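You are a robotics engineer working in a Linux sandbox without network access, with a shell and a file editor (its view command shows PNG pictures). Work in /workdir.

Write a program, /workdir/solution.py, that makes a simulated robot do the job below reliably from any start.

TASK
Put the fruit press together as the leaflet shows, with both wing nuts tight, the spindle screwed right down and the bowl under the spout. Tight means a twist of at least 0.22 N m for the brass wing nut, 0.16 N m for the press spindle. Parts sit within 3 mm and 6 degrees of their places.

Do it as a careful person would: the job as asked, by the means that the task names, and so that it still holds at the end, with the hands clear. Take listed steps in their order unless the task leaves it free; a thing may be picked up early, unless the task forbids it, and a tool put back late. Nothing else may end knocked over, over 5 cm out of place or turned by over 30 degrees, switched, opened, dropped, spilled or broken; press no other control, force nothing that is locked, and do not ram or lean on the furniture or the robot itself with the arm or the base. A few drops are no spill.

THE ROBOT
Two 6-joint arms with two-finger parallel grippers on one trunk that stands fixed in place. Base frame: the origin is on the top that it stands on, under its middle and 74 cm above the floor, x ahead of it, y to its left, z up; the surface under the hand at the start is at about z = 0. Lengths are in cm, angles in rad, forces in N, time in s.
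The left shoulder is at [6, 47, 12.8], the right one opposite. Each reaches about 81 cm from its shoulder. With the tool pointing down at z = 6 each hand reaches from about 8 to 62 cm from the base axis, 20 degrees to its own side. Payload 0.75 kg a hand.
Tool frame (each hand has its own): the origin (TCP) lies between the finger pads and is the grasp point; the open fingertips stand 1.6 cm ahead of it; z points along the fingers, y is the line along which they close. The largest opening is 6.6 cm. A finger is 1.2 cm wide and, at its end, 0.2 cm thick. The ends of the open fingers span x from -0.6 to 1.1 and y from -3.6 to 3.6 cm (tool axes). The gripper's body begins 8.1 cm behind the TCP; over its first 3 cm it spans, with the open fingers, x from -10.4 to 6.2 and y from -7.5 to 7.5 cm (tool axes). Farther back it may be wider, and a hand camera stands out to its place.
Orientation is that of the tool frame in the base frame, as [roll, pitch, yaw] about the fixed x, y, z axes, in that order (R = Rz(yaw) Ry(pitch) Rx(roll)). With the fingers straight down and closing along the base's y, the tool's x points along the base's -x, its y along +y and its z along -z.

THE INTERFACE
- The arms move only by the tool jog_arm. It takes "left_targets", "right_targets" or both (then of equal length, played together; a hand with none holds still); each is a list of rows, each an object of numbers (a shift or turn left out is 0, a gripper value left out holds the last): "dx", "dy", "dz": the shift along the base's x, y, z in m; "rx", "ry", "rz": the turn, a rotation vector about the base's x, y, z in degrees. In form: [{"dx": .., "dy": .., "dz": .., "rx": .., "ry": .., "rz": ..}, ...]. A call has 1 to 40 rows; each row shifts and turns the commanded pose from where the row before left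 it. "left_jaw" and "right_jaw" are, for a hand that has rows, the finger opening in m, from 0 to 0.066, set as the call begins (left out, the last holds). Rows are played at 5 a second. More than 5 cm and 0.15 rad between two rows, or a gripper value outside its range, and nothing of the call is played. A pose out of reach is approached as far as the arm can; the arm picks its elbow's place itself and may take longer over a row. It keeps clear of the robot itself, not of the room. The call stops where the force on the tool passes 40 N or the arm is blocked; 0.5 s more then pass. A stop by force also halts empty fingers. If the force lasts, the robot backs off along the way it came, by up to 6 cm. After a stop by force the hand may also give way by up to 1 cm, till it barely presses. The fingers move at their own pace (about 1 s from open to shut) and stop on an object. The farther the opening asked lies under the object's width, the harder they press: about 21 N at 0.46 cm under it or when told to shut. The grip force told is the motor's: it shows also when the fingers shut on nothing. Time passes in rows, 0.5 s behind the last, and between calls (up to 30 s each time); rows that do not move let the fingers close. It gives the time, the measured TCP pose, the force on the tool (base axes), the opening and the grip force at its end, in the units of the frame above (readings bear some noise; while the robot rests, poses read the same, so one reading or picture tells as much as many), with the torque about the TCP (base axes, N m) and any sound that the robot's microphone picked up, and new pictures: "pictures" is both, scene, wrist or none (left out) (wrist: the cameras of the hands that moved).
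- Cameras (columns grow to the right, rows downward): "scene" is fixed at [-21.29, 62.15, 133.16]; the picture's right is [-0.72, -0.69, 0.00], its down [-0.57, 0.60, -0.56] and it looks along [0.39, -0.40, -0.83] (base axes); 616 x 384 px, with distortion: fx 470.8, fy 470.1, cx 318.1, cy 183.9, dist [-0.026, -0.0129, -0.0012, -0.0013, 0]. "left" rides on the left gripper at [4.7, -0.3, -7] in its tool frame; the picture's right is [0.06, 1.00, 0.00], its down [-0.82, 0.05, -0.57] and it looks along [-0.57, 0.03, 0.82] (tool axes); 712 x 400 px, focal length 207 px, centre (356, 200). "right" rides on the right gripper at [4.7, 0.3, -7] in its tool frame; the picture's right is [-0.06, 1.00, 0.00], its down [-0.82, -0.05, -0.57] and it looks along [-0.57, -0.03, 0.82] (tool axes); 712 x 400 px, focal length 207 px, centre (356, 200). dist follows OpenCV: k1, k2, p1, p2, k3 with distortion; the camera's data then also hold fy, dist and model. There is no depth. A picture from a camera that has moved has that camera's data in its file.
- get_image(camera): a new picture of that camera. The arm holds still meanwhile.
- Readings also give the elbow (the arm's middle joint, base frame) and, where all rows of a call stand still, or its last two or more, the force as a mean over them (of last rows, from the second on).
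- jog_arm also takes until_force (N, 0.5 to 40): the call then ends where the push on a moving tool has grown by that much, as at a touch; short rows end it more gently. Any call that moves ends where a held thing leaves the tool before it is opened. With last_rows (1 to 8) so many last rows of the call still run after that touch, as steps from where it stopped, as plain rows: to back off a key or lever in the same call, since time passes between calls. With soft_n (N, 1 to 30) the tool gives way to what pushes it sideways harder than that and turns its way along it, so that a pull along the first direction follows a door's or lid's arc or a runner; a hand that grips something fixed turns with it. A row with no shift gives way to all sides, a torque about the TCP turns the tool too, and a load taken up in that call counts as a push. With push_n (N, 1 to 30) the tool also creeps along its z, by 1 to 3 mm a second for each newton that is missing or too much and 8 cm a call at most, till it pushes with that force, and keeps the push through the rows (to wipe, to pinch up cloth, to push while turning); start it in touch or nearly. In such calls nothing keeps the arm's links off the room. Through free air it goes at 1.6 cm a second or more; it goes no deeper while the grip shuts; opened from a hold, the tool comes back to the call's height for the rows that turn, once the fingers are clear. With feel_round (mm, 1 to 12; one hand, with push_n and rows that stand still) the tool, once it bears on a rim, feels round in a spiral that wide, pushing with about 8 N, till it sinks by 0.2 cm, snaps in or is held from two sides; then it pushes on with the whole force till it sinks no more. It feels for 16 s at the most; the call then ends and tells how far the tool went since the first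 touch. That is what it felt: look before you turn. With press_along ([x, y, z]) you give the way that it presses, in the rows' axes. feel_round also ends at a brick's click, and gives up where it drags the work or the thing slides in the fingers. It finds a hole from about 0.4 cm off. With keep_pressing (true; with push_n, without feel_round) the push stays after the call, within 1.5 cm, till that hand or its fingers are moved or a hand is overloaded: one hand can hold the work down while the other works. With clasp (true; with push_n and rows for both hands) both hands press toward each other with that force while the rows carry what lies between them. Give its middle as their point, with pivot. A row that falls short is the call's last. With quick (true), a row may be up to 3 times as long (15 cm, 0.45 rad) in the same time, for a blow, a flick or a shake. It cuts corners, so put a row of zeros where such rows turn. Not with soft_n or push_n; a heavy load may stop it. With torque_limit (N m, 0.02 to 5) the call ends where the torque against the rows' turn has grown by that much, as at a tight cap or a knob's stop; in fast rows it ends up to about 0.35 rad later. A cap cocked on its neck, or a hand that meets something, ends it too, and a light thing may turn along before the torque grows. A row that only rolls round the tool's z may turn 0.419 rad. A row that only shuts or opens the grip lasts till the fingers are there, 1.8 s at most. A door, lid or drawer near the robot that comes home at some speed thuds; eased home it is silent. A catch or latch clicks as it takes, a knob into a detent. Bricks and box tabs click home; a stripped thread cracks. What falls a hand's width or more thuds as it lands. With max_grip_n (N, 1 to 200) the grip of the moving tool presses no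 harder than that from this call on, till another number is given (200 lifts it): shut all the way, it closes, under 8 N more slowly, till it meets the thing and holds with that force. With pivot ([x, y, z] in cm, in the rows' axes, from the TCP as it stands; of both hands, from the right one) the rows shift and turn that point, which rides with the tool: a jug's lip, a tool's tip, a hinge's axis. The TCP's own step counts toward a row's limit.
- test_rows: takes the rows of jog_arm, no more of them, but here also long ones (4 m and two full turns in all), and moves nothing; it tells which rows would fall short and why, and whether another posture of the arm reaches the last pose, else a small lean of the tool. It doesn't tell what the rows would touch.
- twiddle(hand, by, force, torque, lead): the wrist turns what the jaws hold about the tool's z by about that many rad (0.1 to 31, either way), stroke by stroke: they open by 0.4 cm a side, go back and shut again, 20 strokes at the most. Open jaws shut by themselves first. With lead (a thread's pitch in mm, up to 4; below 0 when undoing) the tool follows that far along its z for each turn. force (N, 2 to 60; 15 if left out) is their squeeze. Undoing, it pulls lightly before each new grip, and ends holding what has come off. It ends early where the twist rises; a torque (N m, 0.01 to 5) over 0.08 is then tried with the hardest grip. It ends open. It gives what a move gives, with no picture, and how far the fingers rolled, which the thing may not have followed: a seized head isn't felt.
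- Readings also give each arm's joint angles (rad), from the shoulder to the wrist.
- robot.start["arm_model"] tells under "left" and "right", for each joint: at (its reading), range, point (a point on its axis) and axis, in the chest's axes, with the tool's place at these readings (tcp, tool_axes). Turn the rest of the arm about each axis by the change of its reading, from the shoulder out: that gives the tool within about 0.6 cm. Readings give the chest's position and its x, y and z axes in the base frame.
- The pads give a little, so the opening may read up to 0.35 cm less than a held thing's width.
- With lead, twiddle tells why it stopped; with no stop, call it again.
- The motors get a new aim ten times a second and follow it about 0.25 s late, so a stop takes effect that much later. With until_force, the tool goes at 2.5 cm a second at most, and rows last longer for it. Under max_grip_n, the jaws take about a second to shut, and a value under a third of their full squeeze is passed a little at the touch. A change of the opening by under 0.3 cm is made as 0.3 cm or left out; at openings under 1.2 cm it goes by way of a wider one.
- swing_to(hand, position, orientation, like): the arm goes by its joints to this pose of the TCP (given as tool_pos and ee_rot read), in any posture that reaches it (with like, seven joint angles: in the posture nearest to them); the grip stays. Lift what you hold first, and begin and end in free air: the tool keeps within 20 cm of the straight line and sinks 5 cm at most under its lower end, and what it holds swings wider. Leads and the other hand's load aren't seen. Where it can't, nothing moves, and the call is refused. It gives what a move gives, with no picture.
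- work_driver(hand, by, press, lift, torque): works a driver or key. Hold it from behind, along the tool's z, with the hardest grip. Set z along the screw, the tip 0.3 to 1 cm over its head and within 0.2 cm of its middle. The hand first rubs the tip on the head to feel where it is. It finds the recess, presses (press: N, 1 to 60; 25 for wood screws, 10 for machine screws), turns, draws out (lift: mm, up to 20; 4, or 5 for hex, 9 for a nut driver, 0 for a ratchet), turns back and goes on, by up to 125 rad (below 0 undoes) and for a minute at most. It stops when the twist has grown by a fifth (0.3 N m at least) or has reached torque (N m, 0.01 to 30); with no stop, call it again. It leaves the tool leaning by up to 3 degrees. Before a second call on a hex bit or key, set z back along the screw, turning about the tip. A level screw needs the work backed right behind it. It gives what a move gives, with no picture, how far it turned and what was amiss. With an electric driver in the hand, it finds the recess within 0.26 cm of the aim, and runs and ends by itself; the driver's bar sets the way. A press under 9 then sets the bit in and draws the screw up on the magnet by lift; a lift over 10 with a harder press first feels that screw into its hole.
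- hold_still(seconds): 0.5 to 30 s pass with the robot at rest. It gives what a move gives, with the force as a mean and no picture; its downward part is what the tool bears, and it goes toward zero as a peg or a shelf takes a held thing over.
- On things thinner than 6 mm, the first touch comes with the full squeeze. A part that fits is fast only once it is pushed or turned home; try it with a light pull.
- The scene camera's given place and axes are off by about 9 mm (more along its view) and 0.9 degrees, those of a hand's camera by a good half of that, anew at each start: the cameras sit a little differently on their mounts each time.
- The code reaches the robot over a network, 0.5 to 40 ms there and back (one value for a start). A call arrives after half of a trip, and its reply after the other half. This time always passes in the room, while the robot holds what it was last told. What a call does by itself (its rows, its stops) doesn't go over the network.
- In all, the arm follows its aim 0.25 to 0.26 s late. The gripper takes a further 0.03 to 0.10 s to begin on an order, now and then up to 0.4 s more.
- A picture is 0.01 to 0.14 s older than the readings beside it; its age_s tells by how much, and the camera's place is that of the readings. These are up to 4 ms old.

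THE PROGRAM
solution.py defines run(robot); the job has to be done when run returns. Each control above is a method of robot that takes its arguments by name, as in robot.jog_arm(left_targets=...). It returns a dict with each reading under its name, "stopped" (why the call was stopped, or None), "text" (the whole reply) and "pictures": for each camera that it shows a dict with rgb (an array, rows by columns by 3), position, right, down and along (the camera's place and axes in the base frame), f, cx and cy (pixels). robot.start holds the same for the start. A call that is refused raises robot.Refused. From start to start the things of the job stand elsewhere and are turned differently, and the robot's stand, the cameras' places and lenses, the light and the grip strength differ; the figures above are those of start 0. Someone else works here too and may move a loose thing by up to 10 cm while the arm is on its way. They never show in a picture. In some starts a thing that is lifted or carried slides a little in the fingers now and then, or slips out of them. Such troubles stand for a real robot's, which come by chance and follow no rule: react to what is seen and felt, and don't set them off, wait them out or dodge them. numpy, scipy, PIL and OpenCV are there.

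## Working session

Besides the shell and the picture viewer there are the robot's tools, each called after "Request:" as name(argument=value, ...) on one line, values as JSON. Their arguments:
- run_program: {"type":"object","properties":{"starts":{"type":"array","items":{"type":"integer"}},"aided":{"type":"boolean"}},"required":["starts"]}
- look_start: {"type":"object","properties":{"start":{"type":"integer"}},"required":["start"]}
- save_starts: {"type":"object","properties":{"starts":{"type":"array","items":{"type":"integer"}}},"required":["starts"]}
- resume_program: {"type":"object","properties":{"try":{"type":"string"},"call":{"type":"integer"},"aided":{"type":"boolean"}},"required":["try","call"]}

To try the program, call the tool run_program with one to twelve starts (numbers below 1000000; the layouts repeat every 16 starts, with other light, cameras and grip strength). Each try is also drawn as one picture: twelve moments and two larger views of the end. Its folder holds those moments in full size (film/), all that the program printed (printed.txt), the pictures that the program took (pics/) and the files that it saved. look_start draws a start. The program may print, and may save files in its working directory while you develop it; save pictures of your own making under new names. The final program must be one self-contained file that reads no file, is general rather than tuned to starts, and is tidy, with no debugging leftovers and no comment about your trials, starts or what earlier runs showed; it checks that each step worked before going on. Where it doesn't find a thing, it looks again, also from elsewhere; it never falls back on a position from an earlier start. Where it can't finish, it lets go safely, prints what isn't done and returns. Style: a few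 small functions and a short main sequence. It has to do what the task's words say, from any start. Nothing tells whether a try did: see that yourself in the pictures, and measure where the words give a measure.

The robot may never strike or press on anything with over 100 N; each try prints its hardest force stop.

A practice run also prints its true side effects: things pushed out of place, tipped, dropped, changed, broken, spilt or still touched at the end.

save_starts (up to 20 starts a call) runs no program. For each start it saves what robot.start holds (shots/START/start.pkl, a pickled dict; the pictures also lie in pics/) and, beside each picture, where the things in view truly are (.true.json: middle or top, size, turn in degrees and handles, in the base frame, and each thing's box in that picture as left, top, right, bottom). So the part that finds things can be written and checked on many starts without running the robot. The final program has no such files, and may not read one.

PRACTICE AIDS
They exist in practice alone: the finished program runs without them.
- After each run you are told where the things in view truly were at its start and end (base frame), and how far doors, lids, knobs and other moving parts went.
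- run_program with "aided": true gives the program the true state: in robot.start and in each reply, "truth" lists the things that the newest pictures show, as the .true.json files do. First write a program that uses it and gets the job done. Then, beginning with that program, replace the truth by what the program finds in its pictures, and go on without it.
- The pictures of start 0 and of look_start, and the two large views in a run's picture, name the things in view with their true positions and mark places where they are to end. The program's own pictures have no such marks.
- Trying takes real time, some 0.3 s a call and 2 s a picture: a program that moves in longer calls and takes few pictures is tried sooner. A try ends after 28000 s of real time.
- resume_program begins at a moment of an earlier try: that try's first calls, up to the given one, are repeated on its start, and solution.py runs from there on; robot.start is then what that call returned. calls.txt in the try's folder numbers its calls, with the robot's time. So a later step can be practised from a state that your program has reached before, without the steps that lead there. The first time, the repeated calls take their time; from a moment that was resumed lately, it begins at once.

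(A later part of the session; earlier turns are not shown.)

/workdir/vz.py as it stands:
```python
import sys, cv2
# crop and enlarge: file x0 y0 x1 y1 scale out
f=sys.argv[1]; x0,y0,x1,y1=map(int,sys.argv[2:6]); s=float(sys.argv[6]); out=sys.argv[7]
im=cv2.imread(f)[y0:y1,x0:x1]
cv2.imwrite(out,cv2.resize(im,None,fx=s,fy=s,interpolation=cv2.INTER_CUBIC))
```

View /workdir/v/m0.png

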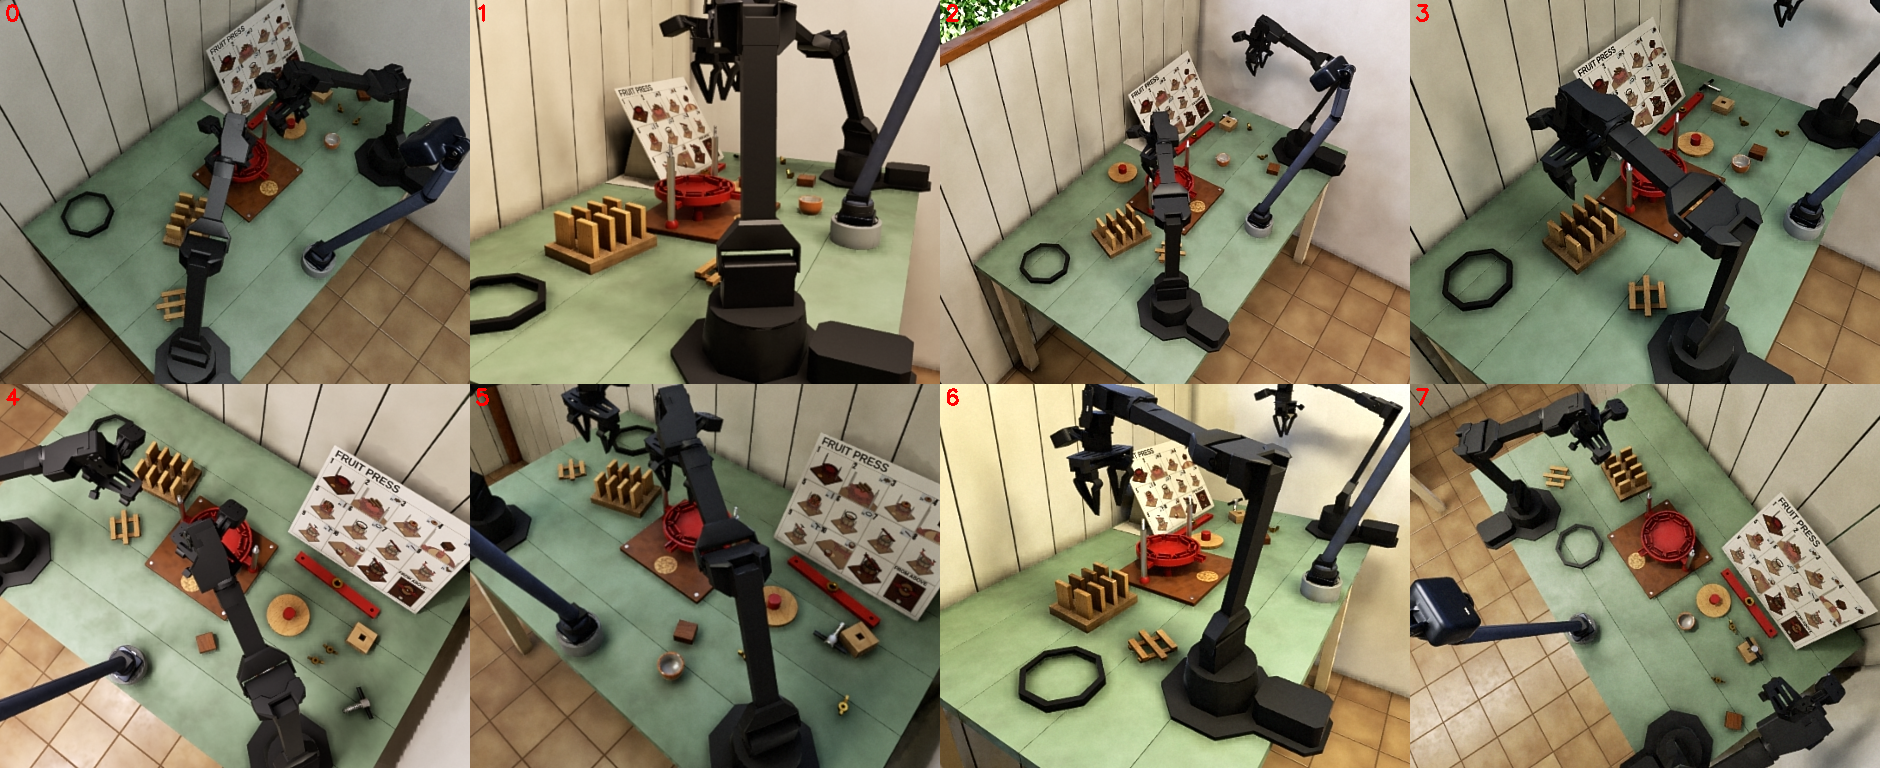

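View /workdir/v/m1.png

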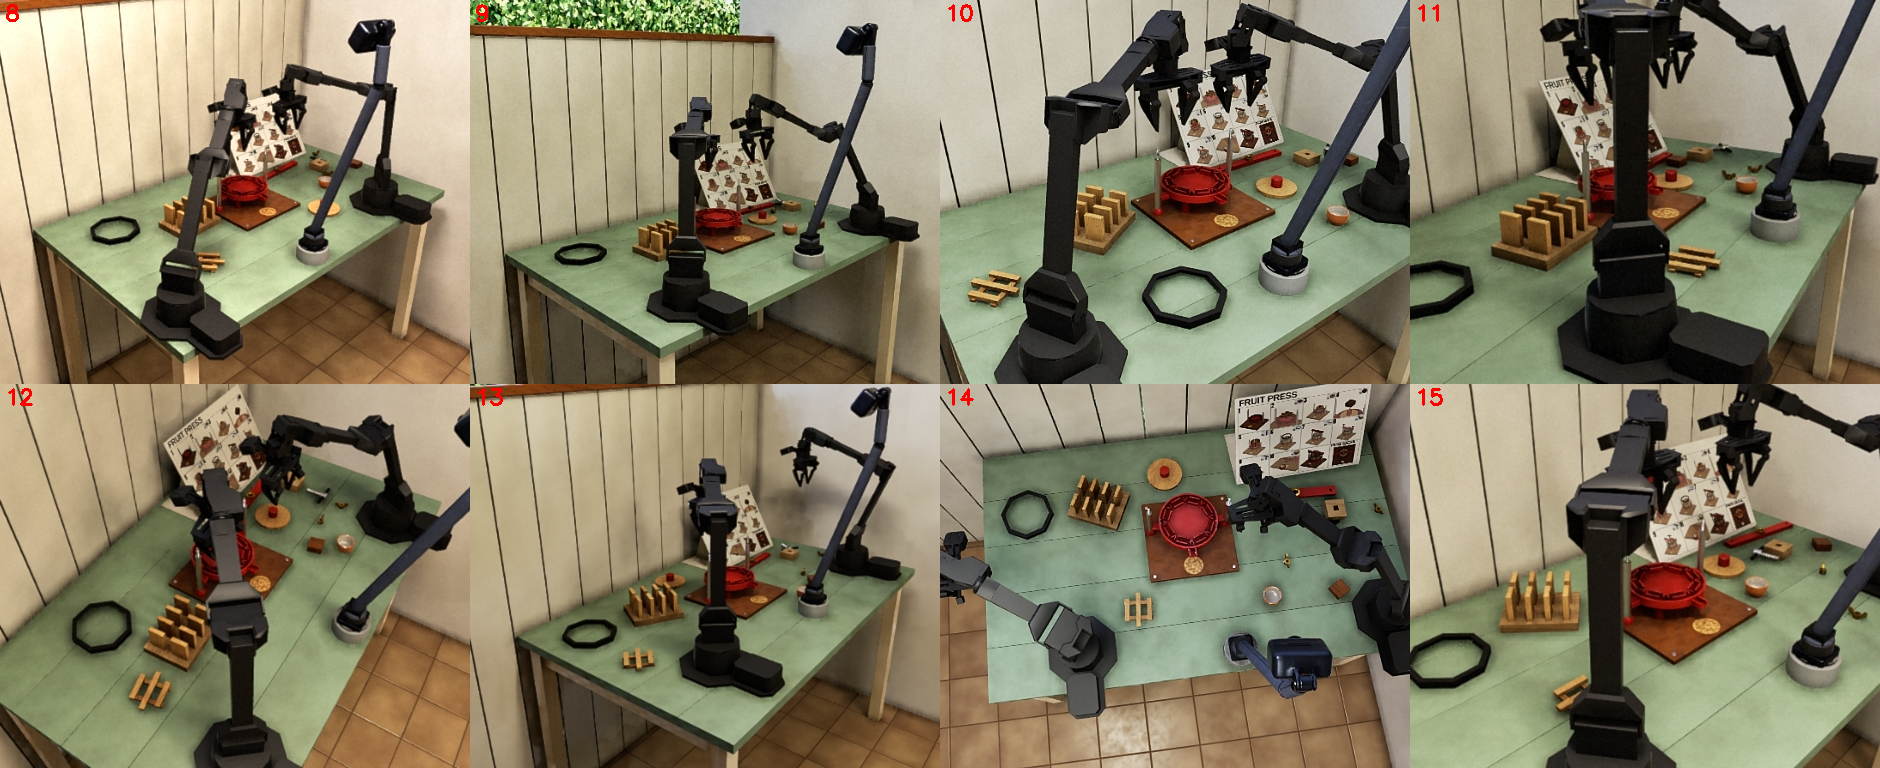

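Request:
look_start(start=14)

```text
t: 0.0
left_tool_pos: [20.68, 69.32, 29.44]
left_ee_rot: [-3.126, -0.01, -3.14]
left_force: [0.6, 0.0, -0.4]
left_ft_torque: [-0.01, -0.03, 0.02]
left_gripper_width: 6.59
left_finger_force: 0.0
left_joint angles: [-0.99, -0.271, 0.0, 1.637, 0.0, 1.794, -0.988]
left_elbow: [4.79, 45.1, 43.31]
right_tool_pos: [28.36, -5.14, 30.1]
right_ee_rot: [-3.133, -0.005, -3.135]
right_force: [0.3, 0.4, 0.7]
right_ft_torque: [0.02, -0.02, 0.0]
right_gripper_width: 6.59
right_finger_force: 0.0
right_joint angles: [1.08, 0.661, 0.0, 0.298, 0.002, 2.192, 1.073]
right_elbow: [16.9, -26.6, 32.78]
chest position: [0.01, -0.02, 12.82]
chest axes: [[1.0, -0.0002, 0.0], [0.0002, 1.0, 0.0], [0.0, 0.0, 1.0]]
pictures: runs/002_start14/pics/000_scene.png, runs/002_start14/pics/000_right.png, runs/002_start14/pics/000_left.png
```

```bash
cd /workdir; python3 - <<'EOF'
import pickle, numpy as np
np.set_printoptions(precision=2,suppress=True)
for s in range(16):
    d=pickle.load(open(f'shots/{s}/start.pkl','rb'))
    p=d['pictures']
    print(s,d['left_tool_pos'],d['left_ee_rot'],d['right_tool_pos'],d['right_ee_rot'],'chest',d['chest position'], d['arm_model']['left']['point'][0], d['arm_model']['right']['point'][0])
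    print('   ',p['scene']['position'],p['scene']['along'],p['scene']['f'],p['scene']['rgb'].shape,p['left']['f'],p['left']['rgb'].shape,p['right']['f'], [k for k in p['left']])
EOF
```

```text
0 [27.64, 8.44, 29.89] [3.124, -0.011, 3.135] [26.15, -12.31, 32.21] [-3.124, -0.01, -3.135] chest [-0.02, -0.01, 12.78] [6.0, 47.0, -4.8] [6.0, -47.0, -4.8]
    [-21.29  62.15 133.16] [ 0.39 -0.4  -0.83] 470.8 (384, 616, 3) 207.3 (400, 712, 3) 207.3 ['position', 'right', 'down', 'along', 'f', 'cx', 'cy', 'age_s', 'rgb']
1 [25.63, 13.52, 29.99] [3.124, -0.01, 3.138] [28.02, -6.79, 29.88] [-3.124, -0.011, -3.135] chest [-0.01, -0.01, 12.79] [6.0, 47.0, -4.8] [6.0, -47.0, -4.8]
    [-11.95 104.72  40.8 ] [ 0.4  -0.87 -0.29] 525.4 (384, 616, 3) 207.3 (400, 712, 3) 207.3 ['position', 'right', 'down', 'along', 'f', 'cx', 'cy', 'age_s', 'rgb']
2 [27.78, 22.07, 30.0] [3.128, -0.012, 3.14] [30.06, -47.04, 32.39] [-3.14, -0.018, 3.136] chest [0.01, 0.0, 12.8] [6.0, 47.0, -4.8] [6.0, -47.0, -4.8]
    [-44.63 123.44 145.04] [ 0.41 -0.59 -0.7 ] 525.9 (384, 616, 3) 207.3 (400, 712, 3) 207.3 ['position', 'right', 'down', 'along', 'f', 'cx', 'cy', 'age_s', 'rgb']
3 [37.89, 42.04, 30.03] [3.138, -0.02, -3.142] [30.0, -46.95, 32.38] [-3.14, -0.017, -3.135] chest [-0.0, 0.01, 12.79] [6.0, 47.0, -4.8] [6.0, -47.0, -4.8]
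    [-4.88 88.11 91.79] [ 0.4  -0.59 -0.71] 443.6 (384, 616, 3) 207.3 (400, 712, 3) 207.3 ['position', 'right', 'down', 'along', 'f', 'cx', 'cy', 'age_s', 'rgb']
4 [29.6, 19.51, 29.98] [3.126, -0.014, 3.138] [27.73, -7.74, 29.91] [-3.124, -0.01, -3.135] chest [0.02, -0.01, 12.8] [6.0, 47.0, -4.8] [6.0, -47.0, -4.8]
    [  6.06 -27.93 122.4 ] [ 0.24  0.17 -0.95] 450.0 (384, 616, 3) 207.3 (400, 712, 3) 207.3 ['position', 'right', 'down', 'along', 'f', 'cx', 'cy', 'age_s', 'rgb']
5 [28.78, 20.62, 30.01] [3.128, -0.014, 3.14] [28.04, -6.5, 29.83] [-3.122, -0.011, -3.134] chest [0.01, -0.01, 12.79] [6.0, 47.0, -4.8] [6.0, -47.0, -4.8]
    [-22.08 -55.97  88.55] [ 0.49  0.43 -0.76] 438.9 (384, 616, 3) 207.3 (400, 712, 3) 207.3 ['position', 'right', 'down', 'along', 'f', 'cx', 'cy', 'age_s', 'rgb']
6 [35.28, 41.52, 30.08] [3.14, -0.019, -3.14] [30.04, -47.0, 32.39] [-3.14, -0.018, 3.138] chest [-0.01, 0.01, 12.81] [6.0, 47.0, -4.8] [6.0, -47.0, -4.8]
    [-17.16 100.73  55.58] [ 0.48 -0.75 -0.45] 414.4 (384, 616, 3) 207.3 (400, 712, 3) 207.3 ['position', 'right', 'down', 'along', 'f', 'cx', 'cy', 'age_s', 'rgb']
7 [29.39, 33.74, 34.97] [3.133, -0.014, 3.142] [30.02, -46.98, 32.4] [-3.141, -0.018, -3.137] chest [-0.01, -0.0, 12.8] [6.0, 47.0, -4.8] [6.0, -47.0, -4.8]
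    [  6.91 -24.94 122.9 ] [ 0.16  0.25 -0.95] 363.4 (384, 616, 3) 207.3 (400, 712, 3) 207.3 ['position', 'right', 'down', 'along', 'f', 'cx', 'cy', 'age_s', 'rgb']
8 [28.57, 5.15, 29.84] [3.131, -0.005, 3.136] [28.82, -20.48, 30.02] [-3.126, -0.014, -3.14] chest [0.01, -0.02, 12.8] [6.0, 47.0, -4.8] [6.0, -47.0, -4.8]
    [-84.07 113.78  91.25] [ 0.66 -0.62 -0.42] 525.9 (384, 616, 3) 207.3 (400, 712, 3) 207.3 ['position', 'right', 'down', 'along', 'f', 'cx', 'cy', 'age_s', 'rgb']
9 [30.47, 18.12, 29.98] [3.128, -0.012, 3.14] [28.03, -6.8, 29.86] [-3.122, -0.01, -3.135] chest [-0.0, 0.0, 12.82] [6.0, 47.0, -4.8] [6.0, -47.0, -4.8]
    [-90.13 132.98  62.86] [ 0.71 -0.66 -0.24] 525.9 (384, 616, 3) 207.3 (400, 712, 3) 207.3 ['position', 'right', 'down', 'along', 'f', 'cx', 'cy', 'age_s', 'rgb']
10 [26.87, 10.73, 29.91] [3.122, -0.011, 3.136] [26.74, -10.72, 29.9] [-3.124, -0.012, -3.133] chest [0.0, 0.0, 12.81] [6.0, 47.0, -4.8] [6.0, -47.0, -4.8]
    [-48.33  65.17  62.65] [ 0.72 -0.51 -0.46] 473.4 (384, 616, 3) 207.3 (400, 712, 3) 207.3 ['position', 'right', 'down', 'along', 'f', 'cx', 'cy', 'age_s', 'rgb']
11 [27.71, 22.1, 30.01] [3.128, -0.014, 3.14] [28.03, -6.46, 29.86] [-3.124, -0.012, -3.133] chest [0.01, -0.0, 12.8] [6.0, 47.0, -4.8] [6.0, -47.0, -4.8]
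    [-27.46 101.49  46.74] [ 0.49 -0.8  -0.33] 525.9 (384, 616, 3) 207.3 (400, 712, 3) 207.3 ['position', 'right', 'down', 'along', 'f', 'cx', 'cy', 'age_s', 'rgb']
12 [31.05, 17.04, 29.95] [3.124, -0.014, 3.138] [27.75, -7.58, 29.87] [-3.122, -0.013, -3.133] chest [-0.02, -0.01, 12.79] [6.0, 47.0, -4.8] [6.0, -47.0, -4.8]
    [-15.03  84.71 112.69] [ 0.36 -0.57 -0.74] 510.0 (384, 616, 3) 207.3 (400, 712, 3) 207.3 ['position', 'right', 'down', 'along', 'f', 'cx', 'cy', 'age_s', 'rgb']
13 [27.83, 21.94, 30.06] [3.129, -0.014, 3.14] [30.0, -46.97, 32.39] [-3.14, -0.017, 3.141] chest [0.01, 0.0, 12.81] [6.0, 47.0, -4.8] [6.0, -47.0, -4.8]
    [-67.11 150.09  79.74] [ 0.56 -0.74 -0.38] 525.9 (384, 616, 3) 207.3 (400, 712, 3) 207.3 ['position', 'right', 'down', 'along', 'f', 'cx', 'cy', 'age_s', 'rgb']
14 [20.68, 69.32, 29.44] [-3.126, -0.01, -3.14] [28.36, -5.14, 30.1] [-3.133, -0.005, -3.135] chest [0.01, -0.02, 12.82] [6.0, 47.0, -4.8] [6.0, -47.0, -4.8]
    [-19.74  20.4  159.54] [ 0.3  -0.03 -0.95] 525.9 (384, 616, 3) 207.3 (400, 712, 3) 207.3 ['position', 'right', 'down', 'along', 'f', 'cx', 'cy', 'age_s', 'rgb']
15 [29.93, 18.96, 30.04] [3.126, -0.012, 3.136] [27.55, -8.45, 29.89] [-3.124, -0.011, -3.135] chest [0.0, 0.01, 12.82] [6.0, 47.0, -4.8] [6.0, -47.0, -4.8]
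    [-35.53  79.02  66.25] [ 0.65 -0.6  -0.47] 525.9 (384, 616, 3) 207.3 (400, 712, 3) 207.3 ['position', 'right', 'down', 'along', 'f', 'cx', 'cy', 'age_s', 'rgb']
```

```bash
cd /workdir; python3 vz.py shots/14/pics/000_scene.png 110 0 560 330 3.5 v/a.png; python3 vz.py shots/5/pics/000_scene.png 330 30 616 350 4.5 v/b.png
```

```text
(no output)
```

View /workdir/runs/002_start14/pics/000_scene.png

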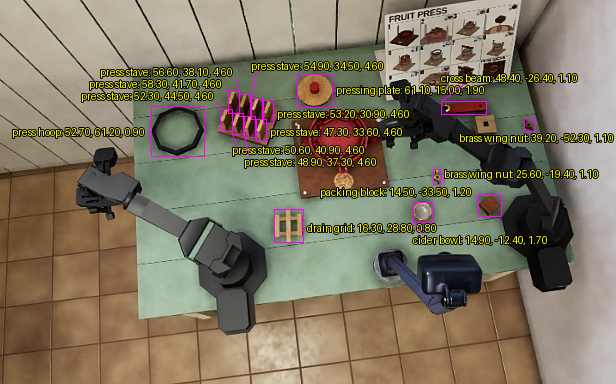

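View /workdir/v/b.png

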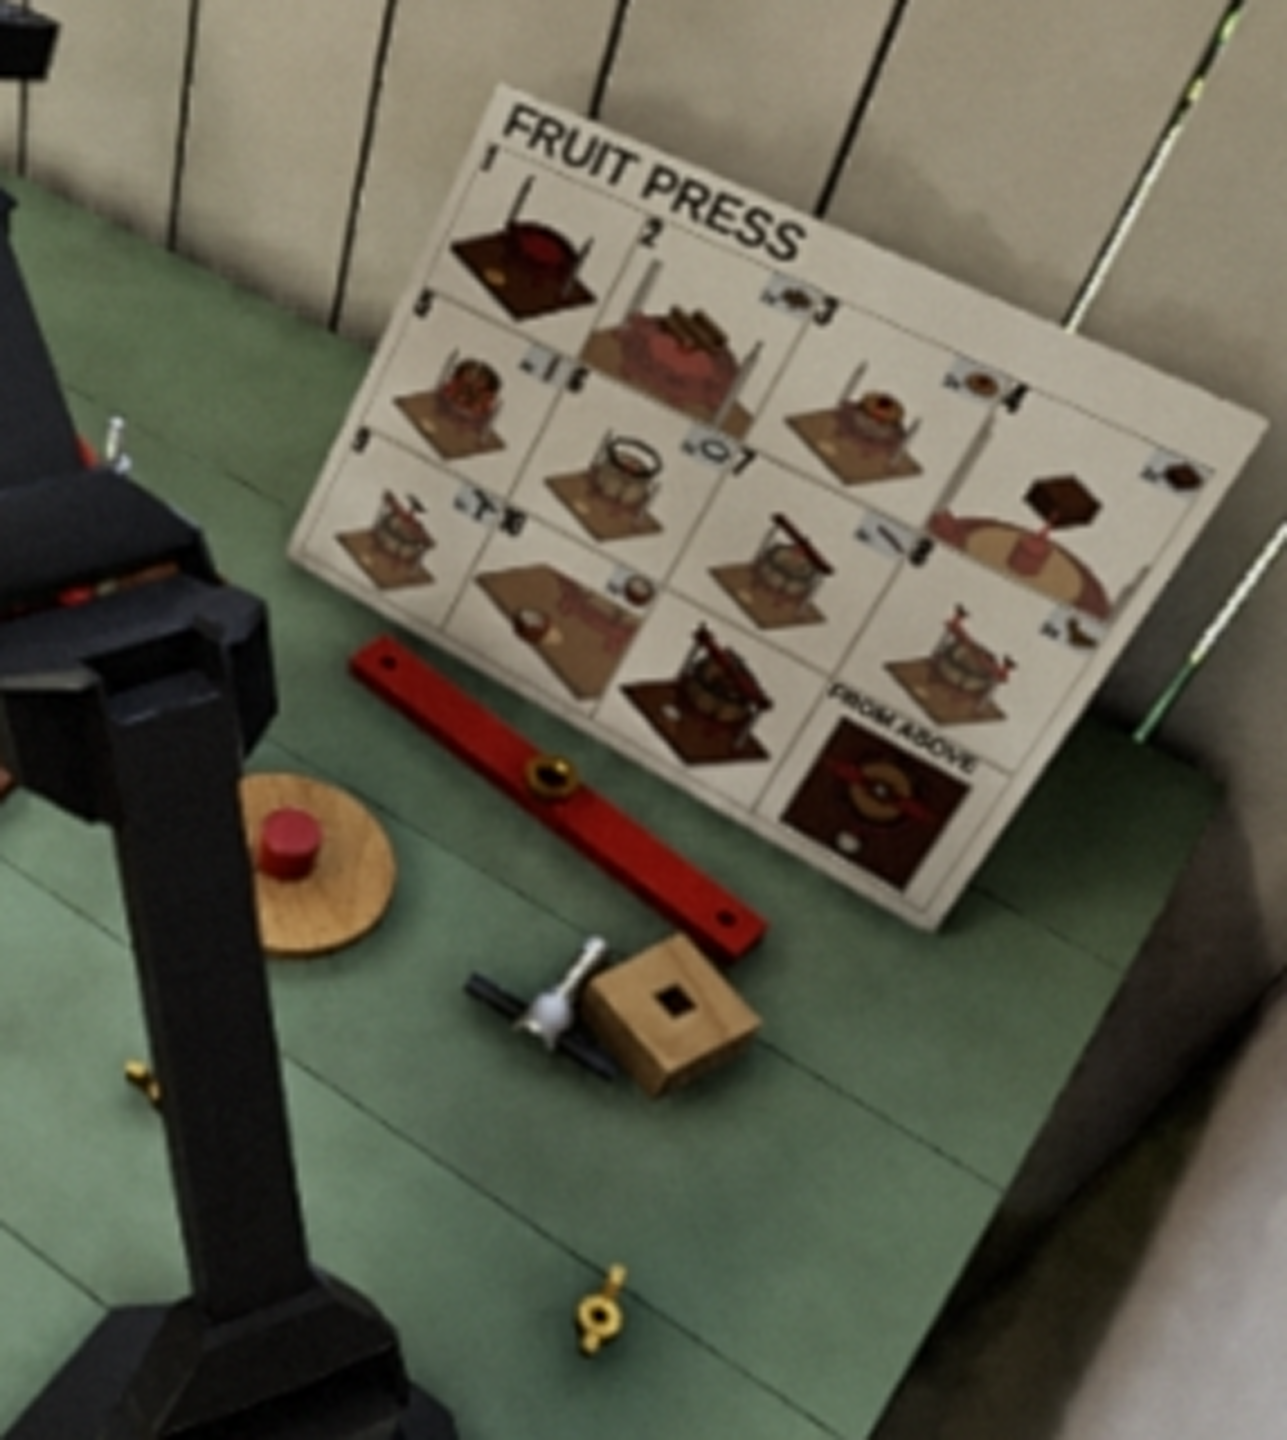

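```bash
cd /workdir; cat > solution.py <<'EOF'
import numpy as np, pickle, os, sys, time
from scipy.spatial.transform import Rotation as Rot
DOWN=np.diag([-1.,1,-1])
def pose(r,h): return np.array(r[h+'_tool_pos'],float), Rot.from_euler('xyz',r[h+'_ee_rot']).as_matrix()
def rz(d): return Rot.from_euler('z',d,degrees=True).as_matrix()
def ry(d): return Rot.from_euler('y',d,degrees=True).as_matrix()
class A:
    def __init__(s,robot):
        s.robot=robot; s.last=robot.start; s.cmd={h:pose(s.last,h) for h in('left','right')}; s.log=[]
    def go(s,h,p,R,step=3.0,**kw):
        p0,R0=s.cmd[h]; d=np.array(p,float)-p0; rv=Rot.from_matrix(R@R0.T).as_rotvec()
        n=int(max(1,np.ceil(np.linalg.norm(d)/step),np.ceil(np.linalg.norm(rv)/0.12)))
        row=dict(zip(('dx','dy','dz','rx','ry','rz'),map(float,[*(d/n/100),*np.degrees(rv/n)])))
        r=s.robot.jog_arm(**{h+'_targets':[row]*n+[{}]*2},**kw); s.last=r; s.cmd[h]=(np.array(p,float),R)
        q,Q=pose(r,h)
        print(h,'cmd',np.round(p,2),'err',np.round(q-p,2),np.round(Rot.from_matrix(Q@R.T).as_rotvec(degrees=True),2),r['stopped'],r[h+'_force'],r['t'])
        s.log.append(r)
        return r
def run(robot):
    print(os.getcwd(), os.listdir('.'), os.path.exists('/workdir/vz.py'), sys.version, os.cpu_count())
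    print([x for x in dir(robot) if not x.startswith('_')])
    a=A(robot)
    a.go('left',[30,40,30],DOWN,pictures='both')
    r=a.go('right',[35,-35,25],ry(-25)@DOWN,pictures='wrist')
    print(r['text'])
    a.go('right',[44,-35,20],ry(-30)@DOWN,pictures='wrist')
    a.go('right',[48,-28,20],ry(-30)@DOWN,pictures='wrist')
    a.go('right',[48,-42,20],ry(-30)@DOWN,pictures='wrist')
    a.go('right',[48,-42,10],ry(-30)@DOWN,pictures='wrist')
    a.go('right',[48,-28,10],ry(-30)@DOWN,pictures='wrist')
    a.go('right',[42,-45,20],DOWN,pictures='wrist')
    a.go('right',[42,-55,12],DOWN,pictures='wrist')
    a.go('right',[30,-40,25],DOWN,pictures='wrist')
    a.go('right',[36,-8,22],DOWN,pictures='both')
    pickle.dump(a.log,open('log.pkl','wb'))
EOF
```

```text
(no output)
```

Request:
run_program(starts=[0], aided=true)

```text
start 0: the program ran to its end; ended at 25 s after 11 calls; force stops 0; side effects: none; picture: runs/003_start0/film.png
truly, at the start (base frame, cm): press stave middle [31.3, 21.2, 4.6], turned -63.0 degrees; press stave middle [33.2, 17.6, 4.6], turned -63.0 degrees; press stave middle [35.0, 14.1, 4.6], turned -63.0 degrees; press stave middle [36.9, 10.5, 4.6], turned -63.0 degrees; press stave middle [37.2, 24.2, 4.6], turned -63.0 degrees; press stave middle [39.0, 20.7, 4.6], turned -63.0 degrees; press stave middle [40.9, 17.1, 4.6], turned -63.0 degrees; press stave middle [42.7, 13.6, 4.6], turned -63.0 degrees; press hoop middle [64.4, 37.8, 0.9], turned 166.0 degrees; drain grid middle [21.8, 38.9, 0.8], turned -126.0 degrees; pressing plate middle [40.3, -36.2, 1.9], turned -7.0 degrees; packing block middle [29.8, -67.9, 1.2], turned -42.0 degrees; cross beam middle [51.3, -39.0, 1.1], turned -88.0 degrees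; cider bowl middle [24.7, -40.1, 1.7], turned -91.0 degrees; brass wing nut middle [24.0, -54.7, 1.1], turned -91.0 degrees; brass wing nut middle [32.0, -55.8, 1.1], turned 142.0 degrees
truly, at the end (base frame, cm): press stave middle [31.3, 21.2, 4.6], turned -63.0 degrees; press stave middle [33.2, 17.6, 4.6], turned -63.0 degrees; press stave middle [35.0, 14.1, 4.6], turned -63.0 degrees; press stave middle [36.9, 10.5, 4.6], turned -63.0 degrees; press stave middle [37.2, 24.2, 4.6], turned -63.0 degrees; press stave middle [39.0, 20.7, 4.6], turned -63.0 degrees; press stave middle [40.9, 17.1, 4.6], turned -63.0 degrees; press stave middle [42.7, 13.6, 4.6], turned -63.0 degrees; press hoop middle [64.4, 37.8, 0.9], turned 166.0 degrees; drain grid middle [21.8, 38.9, 0.8], turned -126.0 degrees; pressing plate middle [40.3, -36.2, 1.9], turned -7.0 degrees; cross beam middle [51.3, -39.0, 1.1], turned -88.0 degrees; cider bowl middle [24.7, -40.1, 1.7], turned -91.0 degrees; brass wing nut middle [24.0, -54.7, 1.1], turned -91.0 degrees; brass wing nut middle [32.0, -55.8, 1.1], turned 142.0 degrees; press spindle middle [45.0, -63.9, 1.1], turned 101.0 degrees
/workdir/runs/003_start0 ['.link', 'solution.py', 'printed.txt', 'pics'] True 3.13.15 (main, Aug  5 2026, 12:25:43) [GCC 15.3.0] 2
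['Refused', 'start']
left cmd [30 40 30] err [0.04 0.01 0.43] [-1.01  0.17  0.21] None [3.0, -1.6, 2.0] 3.1
right cmd [ 35 -35  25] err [-0.11  0.01  0.14] [0.71 0.42 0.24] None [1.7, 1.3, 1.8] 5.9
t: 5.9
left_tool_pos: [30.01, 40.01, 30.41]
left_ee_rot: [-3.124, -0.003, -3.138]
left_force: [2.4, -0.9, 1.6]
left_mean force: [2.2, -1.47, 1.45]
left_ft_torque: [-0.02, -0.04, 0.03]
left_gripper_width: 6.6
left_finger_force: 0.0
left_joint angles: [0.267, -0.33, 0.0, 1.656, 0.019, 1.815, 0.274]
left_elbow: [2.0, 48.1, 43.1]
right_tool_pos: [34.89, -34.99, 25.14]
right_ee_rot: [3.128, 0.429, 3.14]
right_force: [1.7, 1.3, 1.8]
right_mean force: [2.1, 1.63, 1.0]
right_ft_torque: [-0.06, 0.05, -0.04]
right_gripper_width: 6.6
right_finger_force: 0.0
right_joint angles: [0.518, -0.403, 0.0, 1.955, -0.208, 1.213, 0.552]
right_elbow: [0.5, -50.09, 42.7]
right joints allow a turn about the tool's z of: [2.443, -3.491]
chest position: [-0.02, -0.01, 12.78]
chest axes: [[1.0, 0.0, 0.0], [0.0, 1.0, 0.0], [0.0, 0.0, 1.0]]
right cmd [ 44 -35  20] err [-0.61 -0.08 -0.12] [0.68 1.12 0.29] None [-2.5, -0.5, -1.4] 7.6
right cmd [ 48 -28  20] err [-0.45 -0.54 -0.28] [0.28 1.01 0.36] None [-2.8, -2.5, -1.1] 9.1
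right cmd [ 48 -42  20] err [-0.11 -0.1  -0.33] [0.78 1.24 0.35] None [4.2, 1.1, 0.8] 11.1
right cmd [ 48 -42  10] err [-0.25 -0.11  0.5 ] [0.77 0.21 0.77] None [0.0, 0.0, 2.7] 12.8
right cmd [ 48 -28  10] err [-0.66 -0.58 -0.12] [0.28 0.78 0.54] None [-2.6, -1.7, 0.2] 14.7
right cmd [ 42 -45  20] err [-0.49 -0.09 -0.22] [0.89 1.09 0.08] None [-2.7, -0.4, -2.2] 17.1
right cmd [ 42 -55  12] err [-0.25 -0.02  0.57] [ 1.12 -0.11  0.09] None [-0.3, -0.1, 1.6] 19.0
right cmd [ 30 -40  25] err [-0.32 -0.29 -0.11] [0.72 1.09 0.2 ] None [0.0, -0.4, -1.9] 21.5
right cmd [36 -8 22] err [-0.11 -0.38 -0.24] [-0.03  0.29  0.32] None [-3.1, -5.3, -2.5] 24.6
```

```bash
cd /workdir; ls runs/003_start0 runs/003_start0/pics; cat runs/003_start0/calls.txt | cut -c1-200; python3 - <<'EOF'
import pickle
L=pickle.load(open('runs/003_start0/log.pkl','rb'))
print(L[1].keys())
for r in L:
    tr=r.get('truth')
    print(type(tr), [ (t['name']) for t in (tr if isinstance(tr,list) else tr.get('things',[])) ][8:] if tr else None)
print(L[8]['truth'])
EOF
```

```text
runs/003_start0:
calls.txt
film
film.png
log.pkl
pics
printed.txt
solution.py

runs/003_start0/pics:
000_left.json
000_left.png
000_right.json
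000_right.png
000_scene.json
000_scene.png
001_left.json
001_left.png
001_scene.json
001_scene.png
002_right.json
002_right.png
003_right.json
003_right.png
004_right.json
004_right.png
006_right.json
006_right.png
007_right.json
007_right.png
008_right.json
008_right.png
010_right.json
010_right.png
011_right.json
011_right.png
012_right.json
012_right.png
014_right.json
014_right.png
014_scene.json
014_scene.png
1 3.1 s jog_arm
2 5.9 s jog_arm
3 7.6 s jog_arm
4 9.1 s jog_arm
5 11.1 s jog_arm
6 12.8 s jog_arm
7 14.7 s jog_arm
8 17.1 s jog_arm
9 19.0 s jog_arm
10 21.5 s jog_arm
11 24.6 s jog_arm
dict_keys(['stopped', 'text', 't', 'left_tool_pos', 'left_ee_rot', 'left_force', 'left_mean force', 'left_ft_torque', 'left_gripper_width', 'left_finger_force', 'left_joint angles', 'left_elbow', 'right_tool_pos', 'right_ee_rot', 'right_force', 'right_mean force', 'right_ft_torque', 'right_gripper_width', 'right_finger_force', 'right_joint angles', 'right_elbow', "right joints allow a turn about the tool's z of", 'chest position', 'chest axes', 'truth', 'pictures'])
<class 'list'> ['press hoop', 'drain grid', 'pressing plate', 'packing block', 'cross beam', 'cider bowl', 'brass wing nut', 'brass wing nut']
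<class 'list'> ['press hoop', 'drain grid', 'pressing plate', 'packing block', 'cross beam', 'cider bowl', 'brass wing nut', 'brass wing nut']
<class 'list'> ['press hoop', 'drain grid', 'pressing plate', 'packing block', 'cross beam', 'cider bowl', 'brass wing nut', 'brass wing nut']
<class 'list'> ['press hoop', 'drain grid', 'pressing plate', 'packing block', 'cross beam', 'cider bowl', 'brass wing nut', 'brass wing nut']
<class 'list'> ['press hoop', 'drain grid', 'pressing plate', 'packing block', 'cross beam', 'cider bowl', 'brass wing nut', 'brass wing nut']
<class 'list'> ['press hoop', 'drain grid', 'pressing plate', 'packing block', 'cross beam', 'cider bowl', 'brass wing nut', 'brass wing nut']
<class 'list'> ['press hoop', 'drain grid', 'pressing plate', 'packing block', 'cross beam', 'cider bowl', 'brass wing nut', 'brass wing nut']
<class 'list'> ['press hoop', 'drain grid', 'pressing plate', 'packing block', 'cross beam', 'cider bowl', 'brass wing nut', 'brass wing nut']
<class 'list'> ['press hoop', 'drain grid', 'pressing plate', 'packing block', 'cross beam', 'cider bowl', 'brass wing nut', 'brass wing nut']
<class 'list'> ['press hoop', 'drain grid', 'pressing plate', 'packing block', 'cross beam', 'cider bowl', 'brass wing nut', 'brass wing nut']
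<class 'list'> ['press hoop', 'drain grid', 'pressing plate', 'cross beam', 'cider bowl', 'brass wing nut', 'brass wing nut', 'press spindle']
[{'name': 'press stave', 'centre': [31.3, 21.2, 4.6], 'size': [1.2, 4.4, 8.0], 'yaw': -63.0, 'tilt': 0, 'foot_top_z': [0.6, 8.6]}, {'name': 'press stave', 'centre': [33.2, 17.6, 4.6], 'size': [1.2, 4.4, 8.0], 'yaw': -63.0, 'tilt': 0, 'foot_top_z': [0.6, 8.6]}, {'name': 'press stave', 'centre': [35.0, 14.1, 4.6], 'size': [1.2, 4.4, 8.0], 'yaw': -63.0, 'tilt': 0, 'foot_top_z': [0.6, 8.6]}, {'name': 'press stave', 'centre': [36.9, 10.5, 4.6], 'size': [1.2, 4.4, 8.0], 'yaw': -63.0, 'tilt': 0, 'foot_top_z': [0.6, 8.6]}, {'name': 'press stave', 'centre': [37.2, 24.2, 4.6], 'size': [1.2, 4.4, 8.0], 'yaw': -63.0, 'tilt': 0, 'foot_top_z': [0.6, 8.6]}, {'name': 'press stave', 'centre': [39.0, 20.7, 4.6], 'size': [1.2, 4.4, 8.0], 'yaw': -63.0, 'tilt': 0, 'foot_top_z': [0.6, 8.6]}, {'name': 'press stave', 'centre': [40.9, 17.1, 4.6], 'size': [1.2, 4.4, 8.0], 'yaw': -63.0, 'tilt': 0, 'foot_top_z': [0.6, 8.6]}, {'name': 'press stave', 'centre': [42.7, 13.6, 4.6], 'size': [1.2, 4.4, 8.0], 'yaw': -63.0, 'tilt': 0, 'foot_top_z': [0.6, 8.6]}, {'name': 'press hoop', 'centre': [64.4, 37.8, 0.9], 'size': [15.7, 15.7, 1.7], 'yaw': 166.0, 'tilt': 0, 'foot_top_z': [0.0, 1.7]}, {'name': 'drain grid', 'centre': [21.8, 38.9, 0.8], 'size': [10.6, 8.8, 1.6], 'yaw': -126.0, 'tilt': 0, 'foot_top_z': [0.0, 1.6]}, {'name': 'pressing plate', 'centre': [40.3, -36.2, 1.9], 'size': [11.6, 11.6, 3.8], 'yaw': -7.0, 'tilt': 0, 'foot_top_z': [0.0, 3.8]}, {'name': 'packing block', 'centre': [29.8, -67.9, 1.2], 'size': [4.6, 4.6, 2.4], 'yaw': -42.0, 'tilt': 0, 'foot_top_z': [0.0, 2.4]}, {'name': 'cross beam', 'centre': [51.3, -39.0, 1.1], 'size': [27.0, 3.0, 2.2], 'yaw': -88.0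, 'tilt': 0, 'foot_top_z': [0.0, 2.2]}, {'name': 'cider bowl', 'centre': [24.7, -40.1, 1.7], 'size': [5.6, 5.6, 3.3], 'yaw': -91.0, 'tilt': 0, 'foot_top_z': [0.0, 3.3]}, {'name': 'brass wing nut', 'centre': [24.0, -54.7, 1.1], 'size': [4.4, 1.8, 2.1], 'yaw': -91.0, 'tilt': 0, 'foot_top_z': [0.0, 2.1]}, {'name': 'brass wing nut', 'centre': [32.0, -55.8, 1.1], 'size': [4.4, 1.8, 2.1], 'yaw': 142.0, 'tilt': 0, 'foot_top_z': [0.0, 2.1]}]
```

```bash
cd /workdir; python3 - <<'EOF'
import cv2, numpy as np
P='runs/003_start0/pics/'
ims=[cv2.resize(cv2.rotate(cv2.imread(P+f'{n}_right.png'),cv2.ROTATE_180),None,fx=1.3,fy=1.3) for n in ('003','004','006','007','008','010')]
cv2.imwrite('v/a.png',np.vstack([np.hstack(ims[i:i+2]) for i in (0,2,4)]))
ims=[cv2.resize(cv2.rotate(cv2.imread(P+f'{n}_right.png'),cv2.ROTATE_180),None,fx=1.3,fy=1.3) for n in ('011','012','014','002')]
cv2.imwrite('v/b.png',np.vstack([np.hstack(ims[i:i+2]) for i in (0,2)]))
EOF
```

```text
(no output)
```

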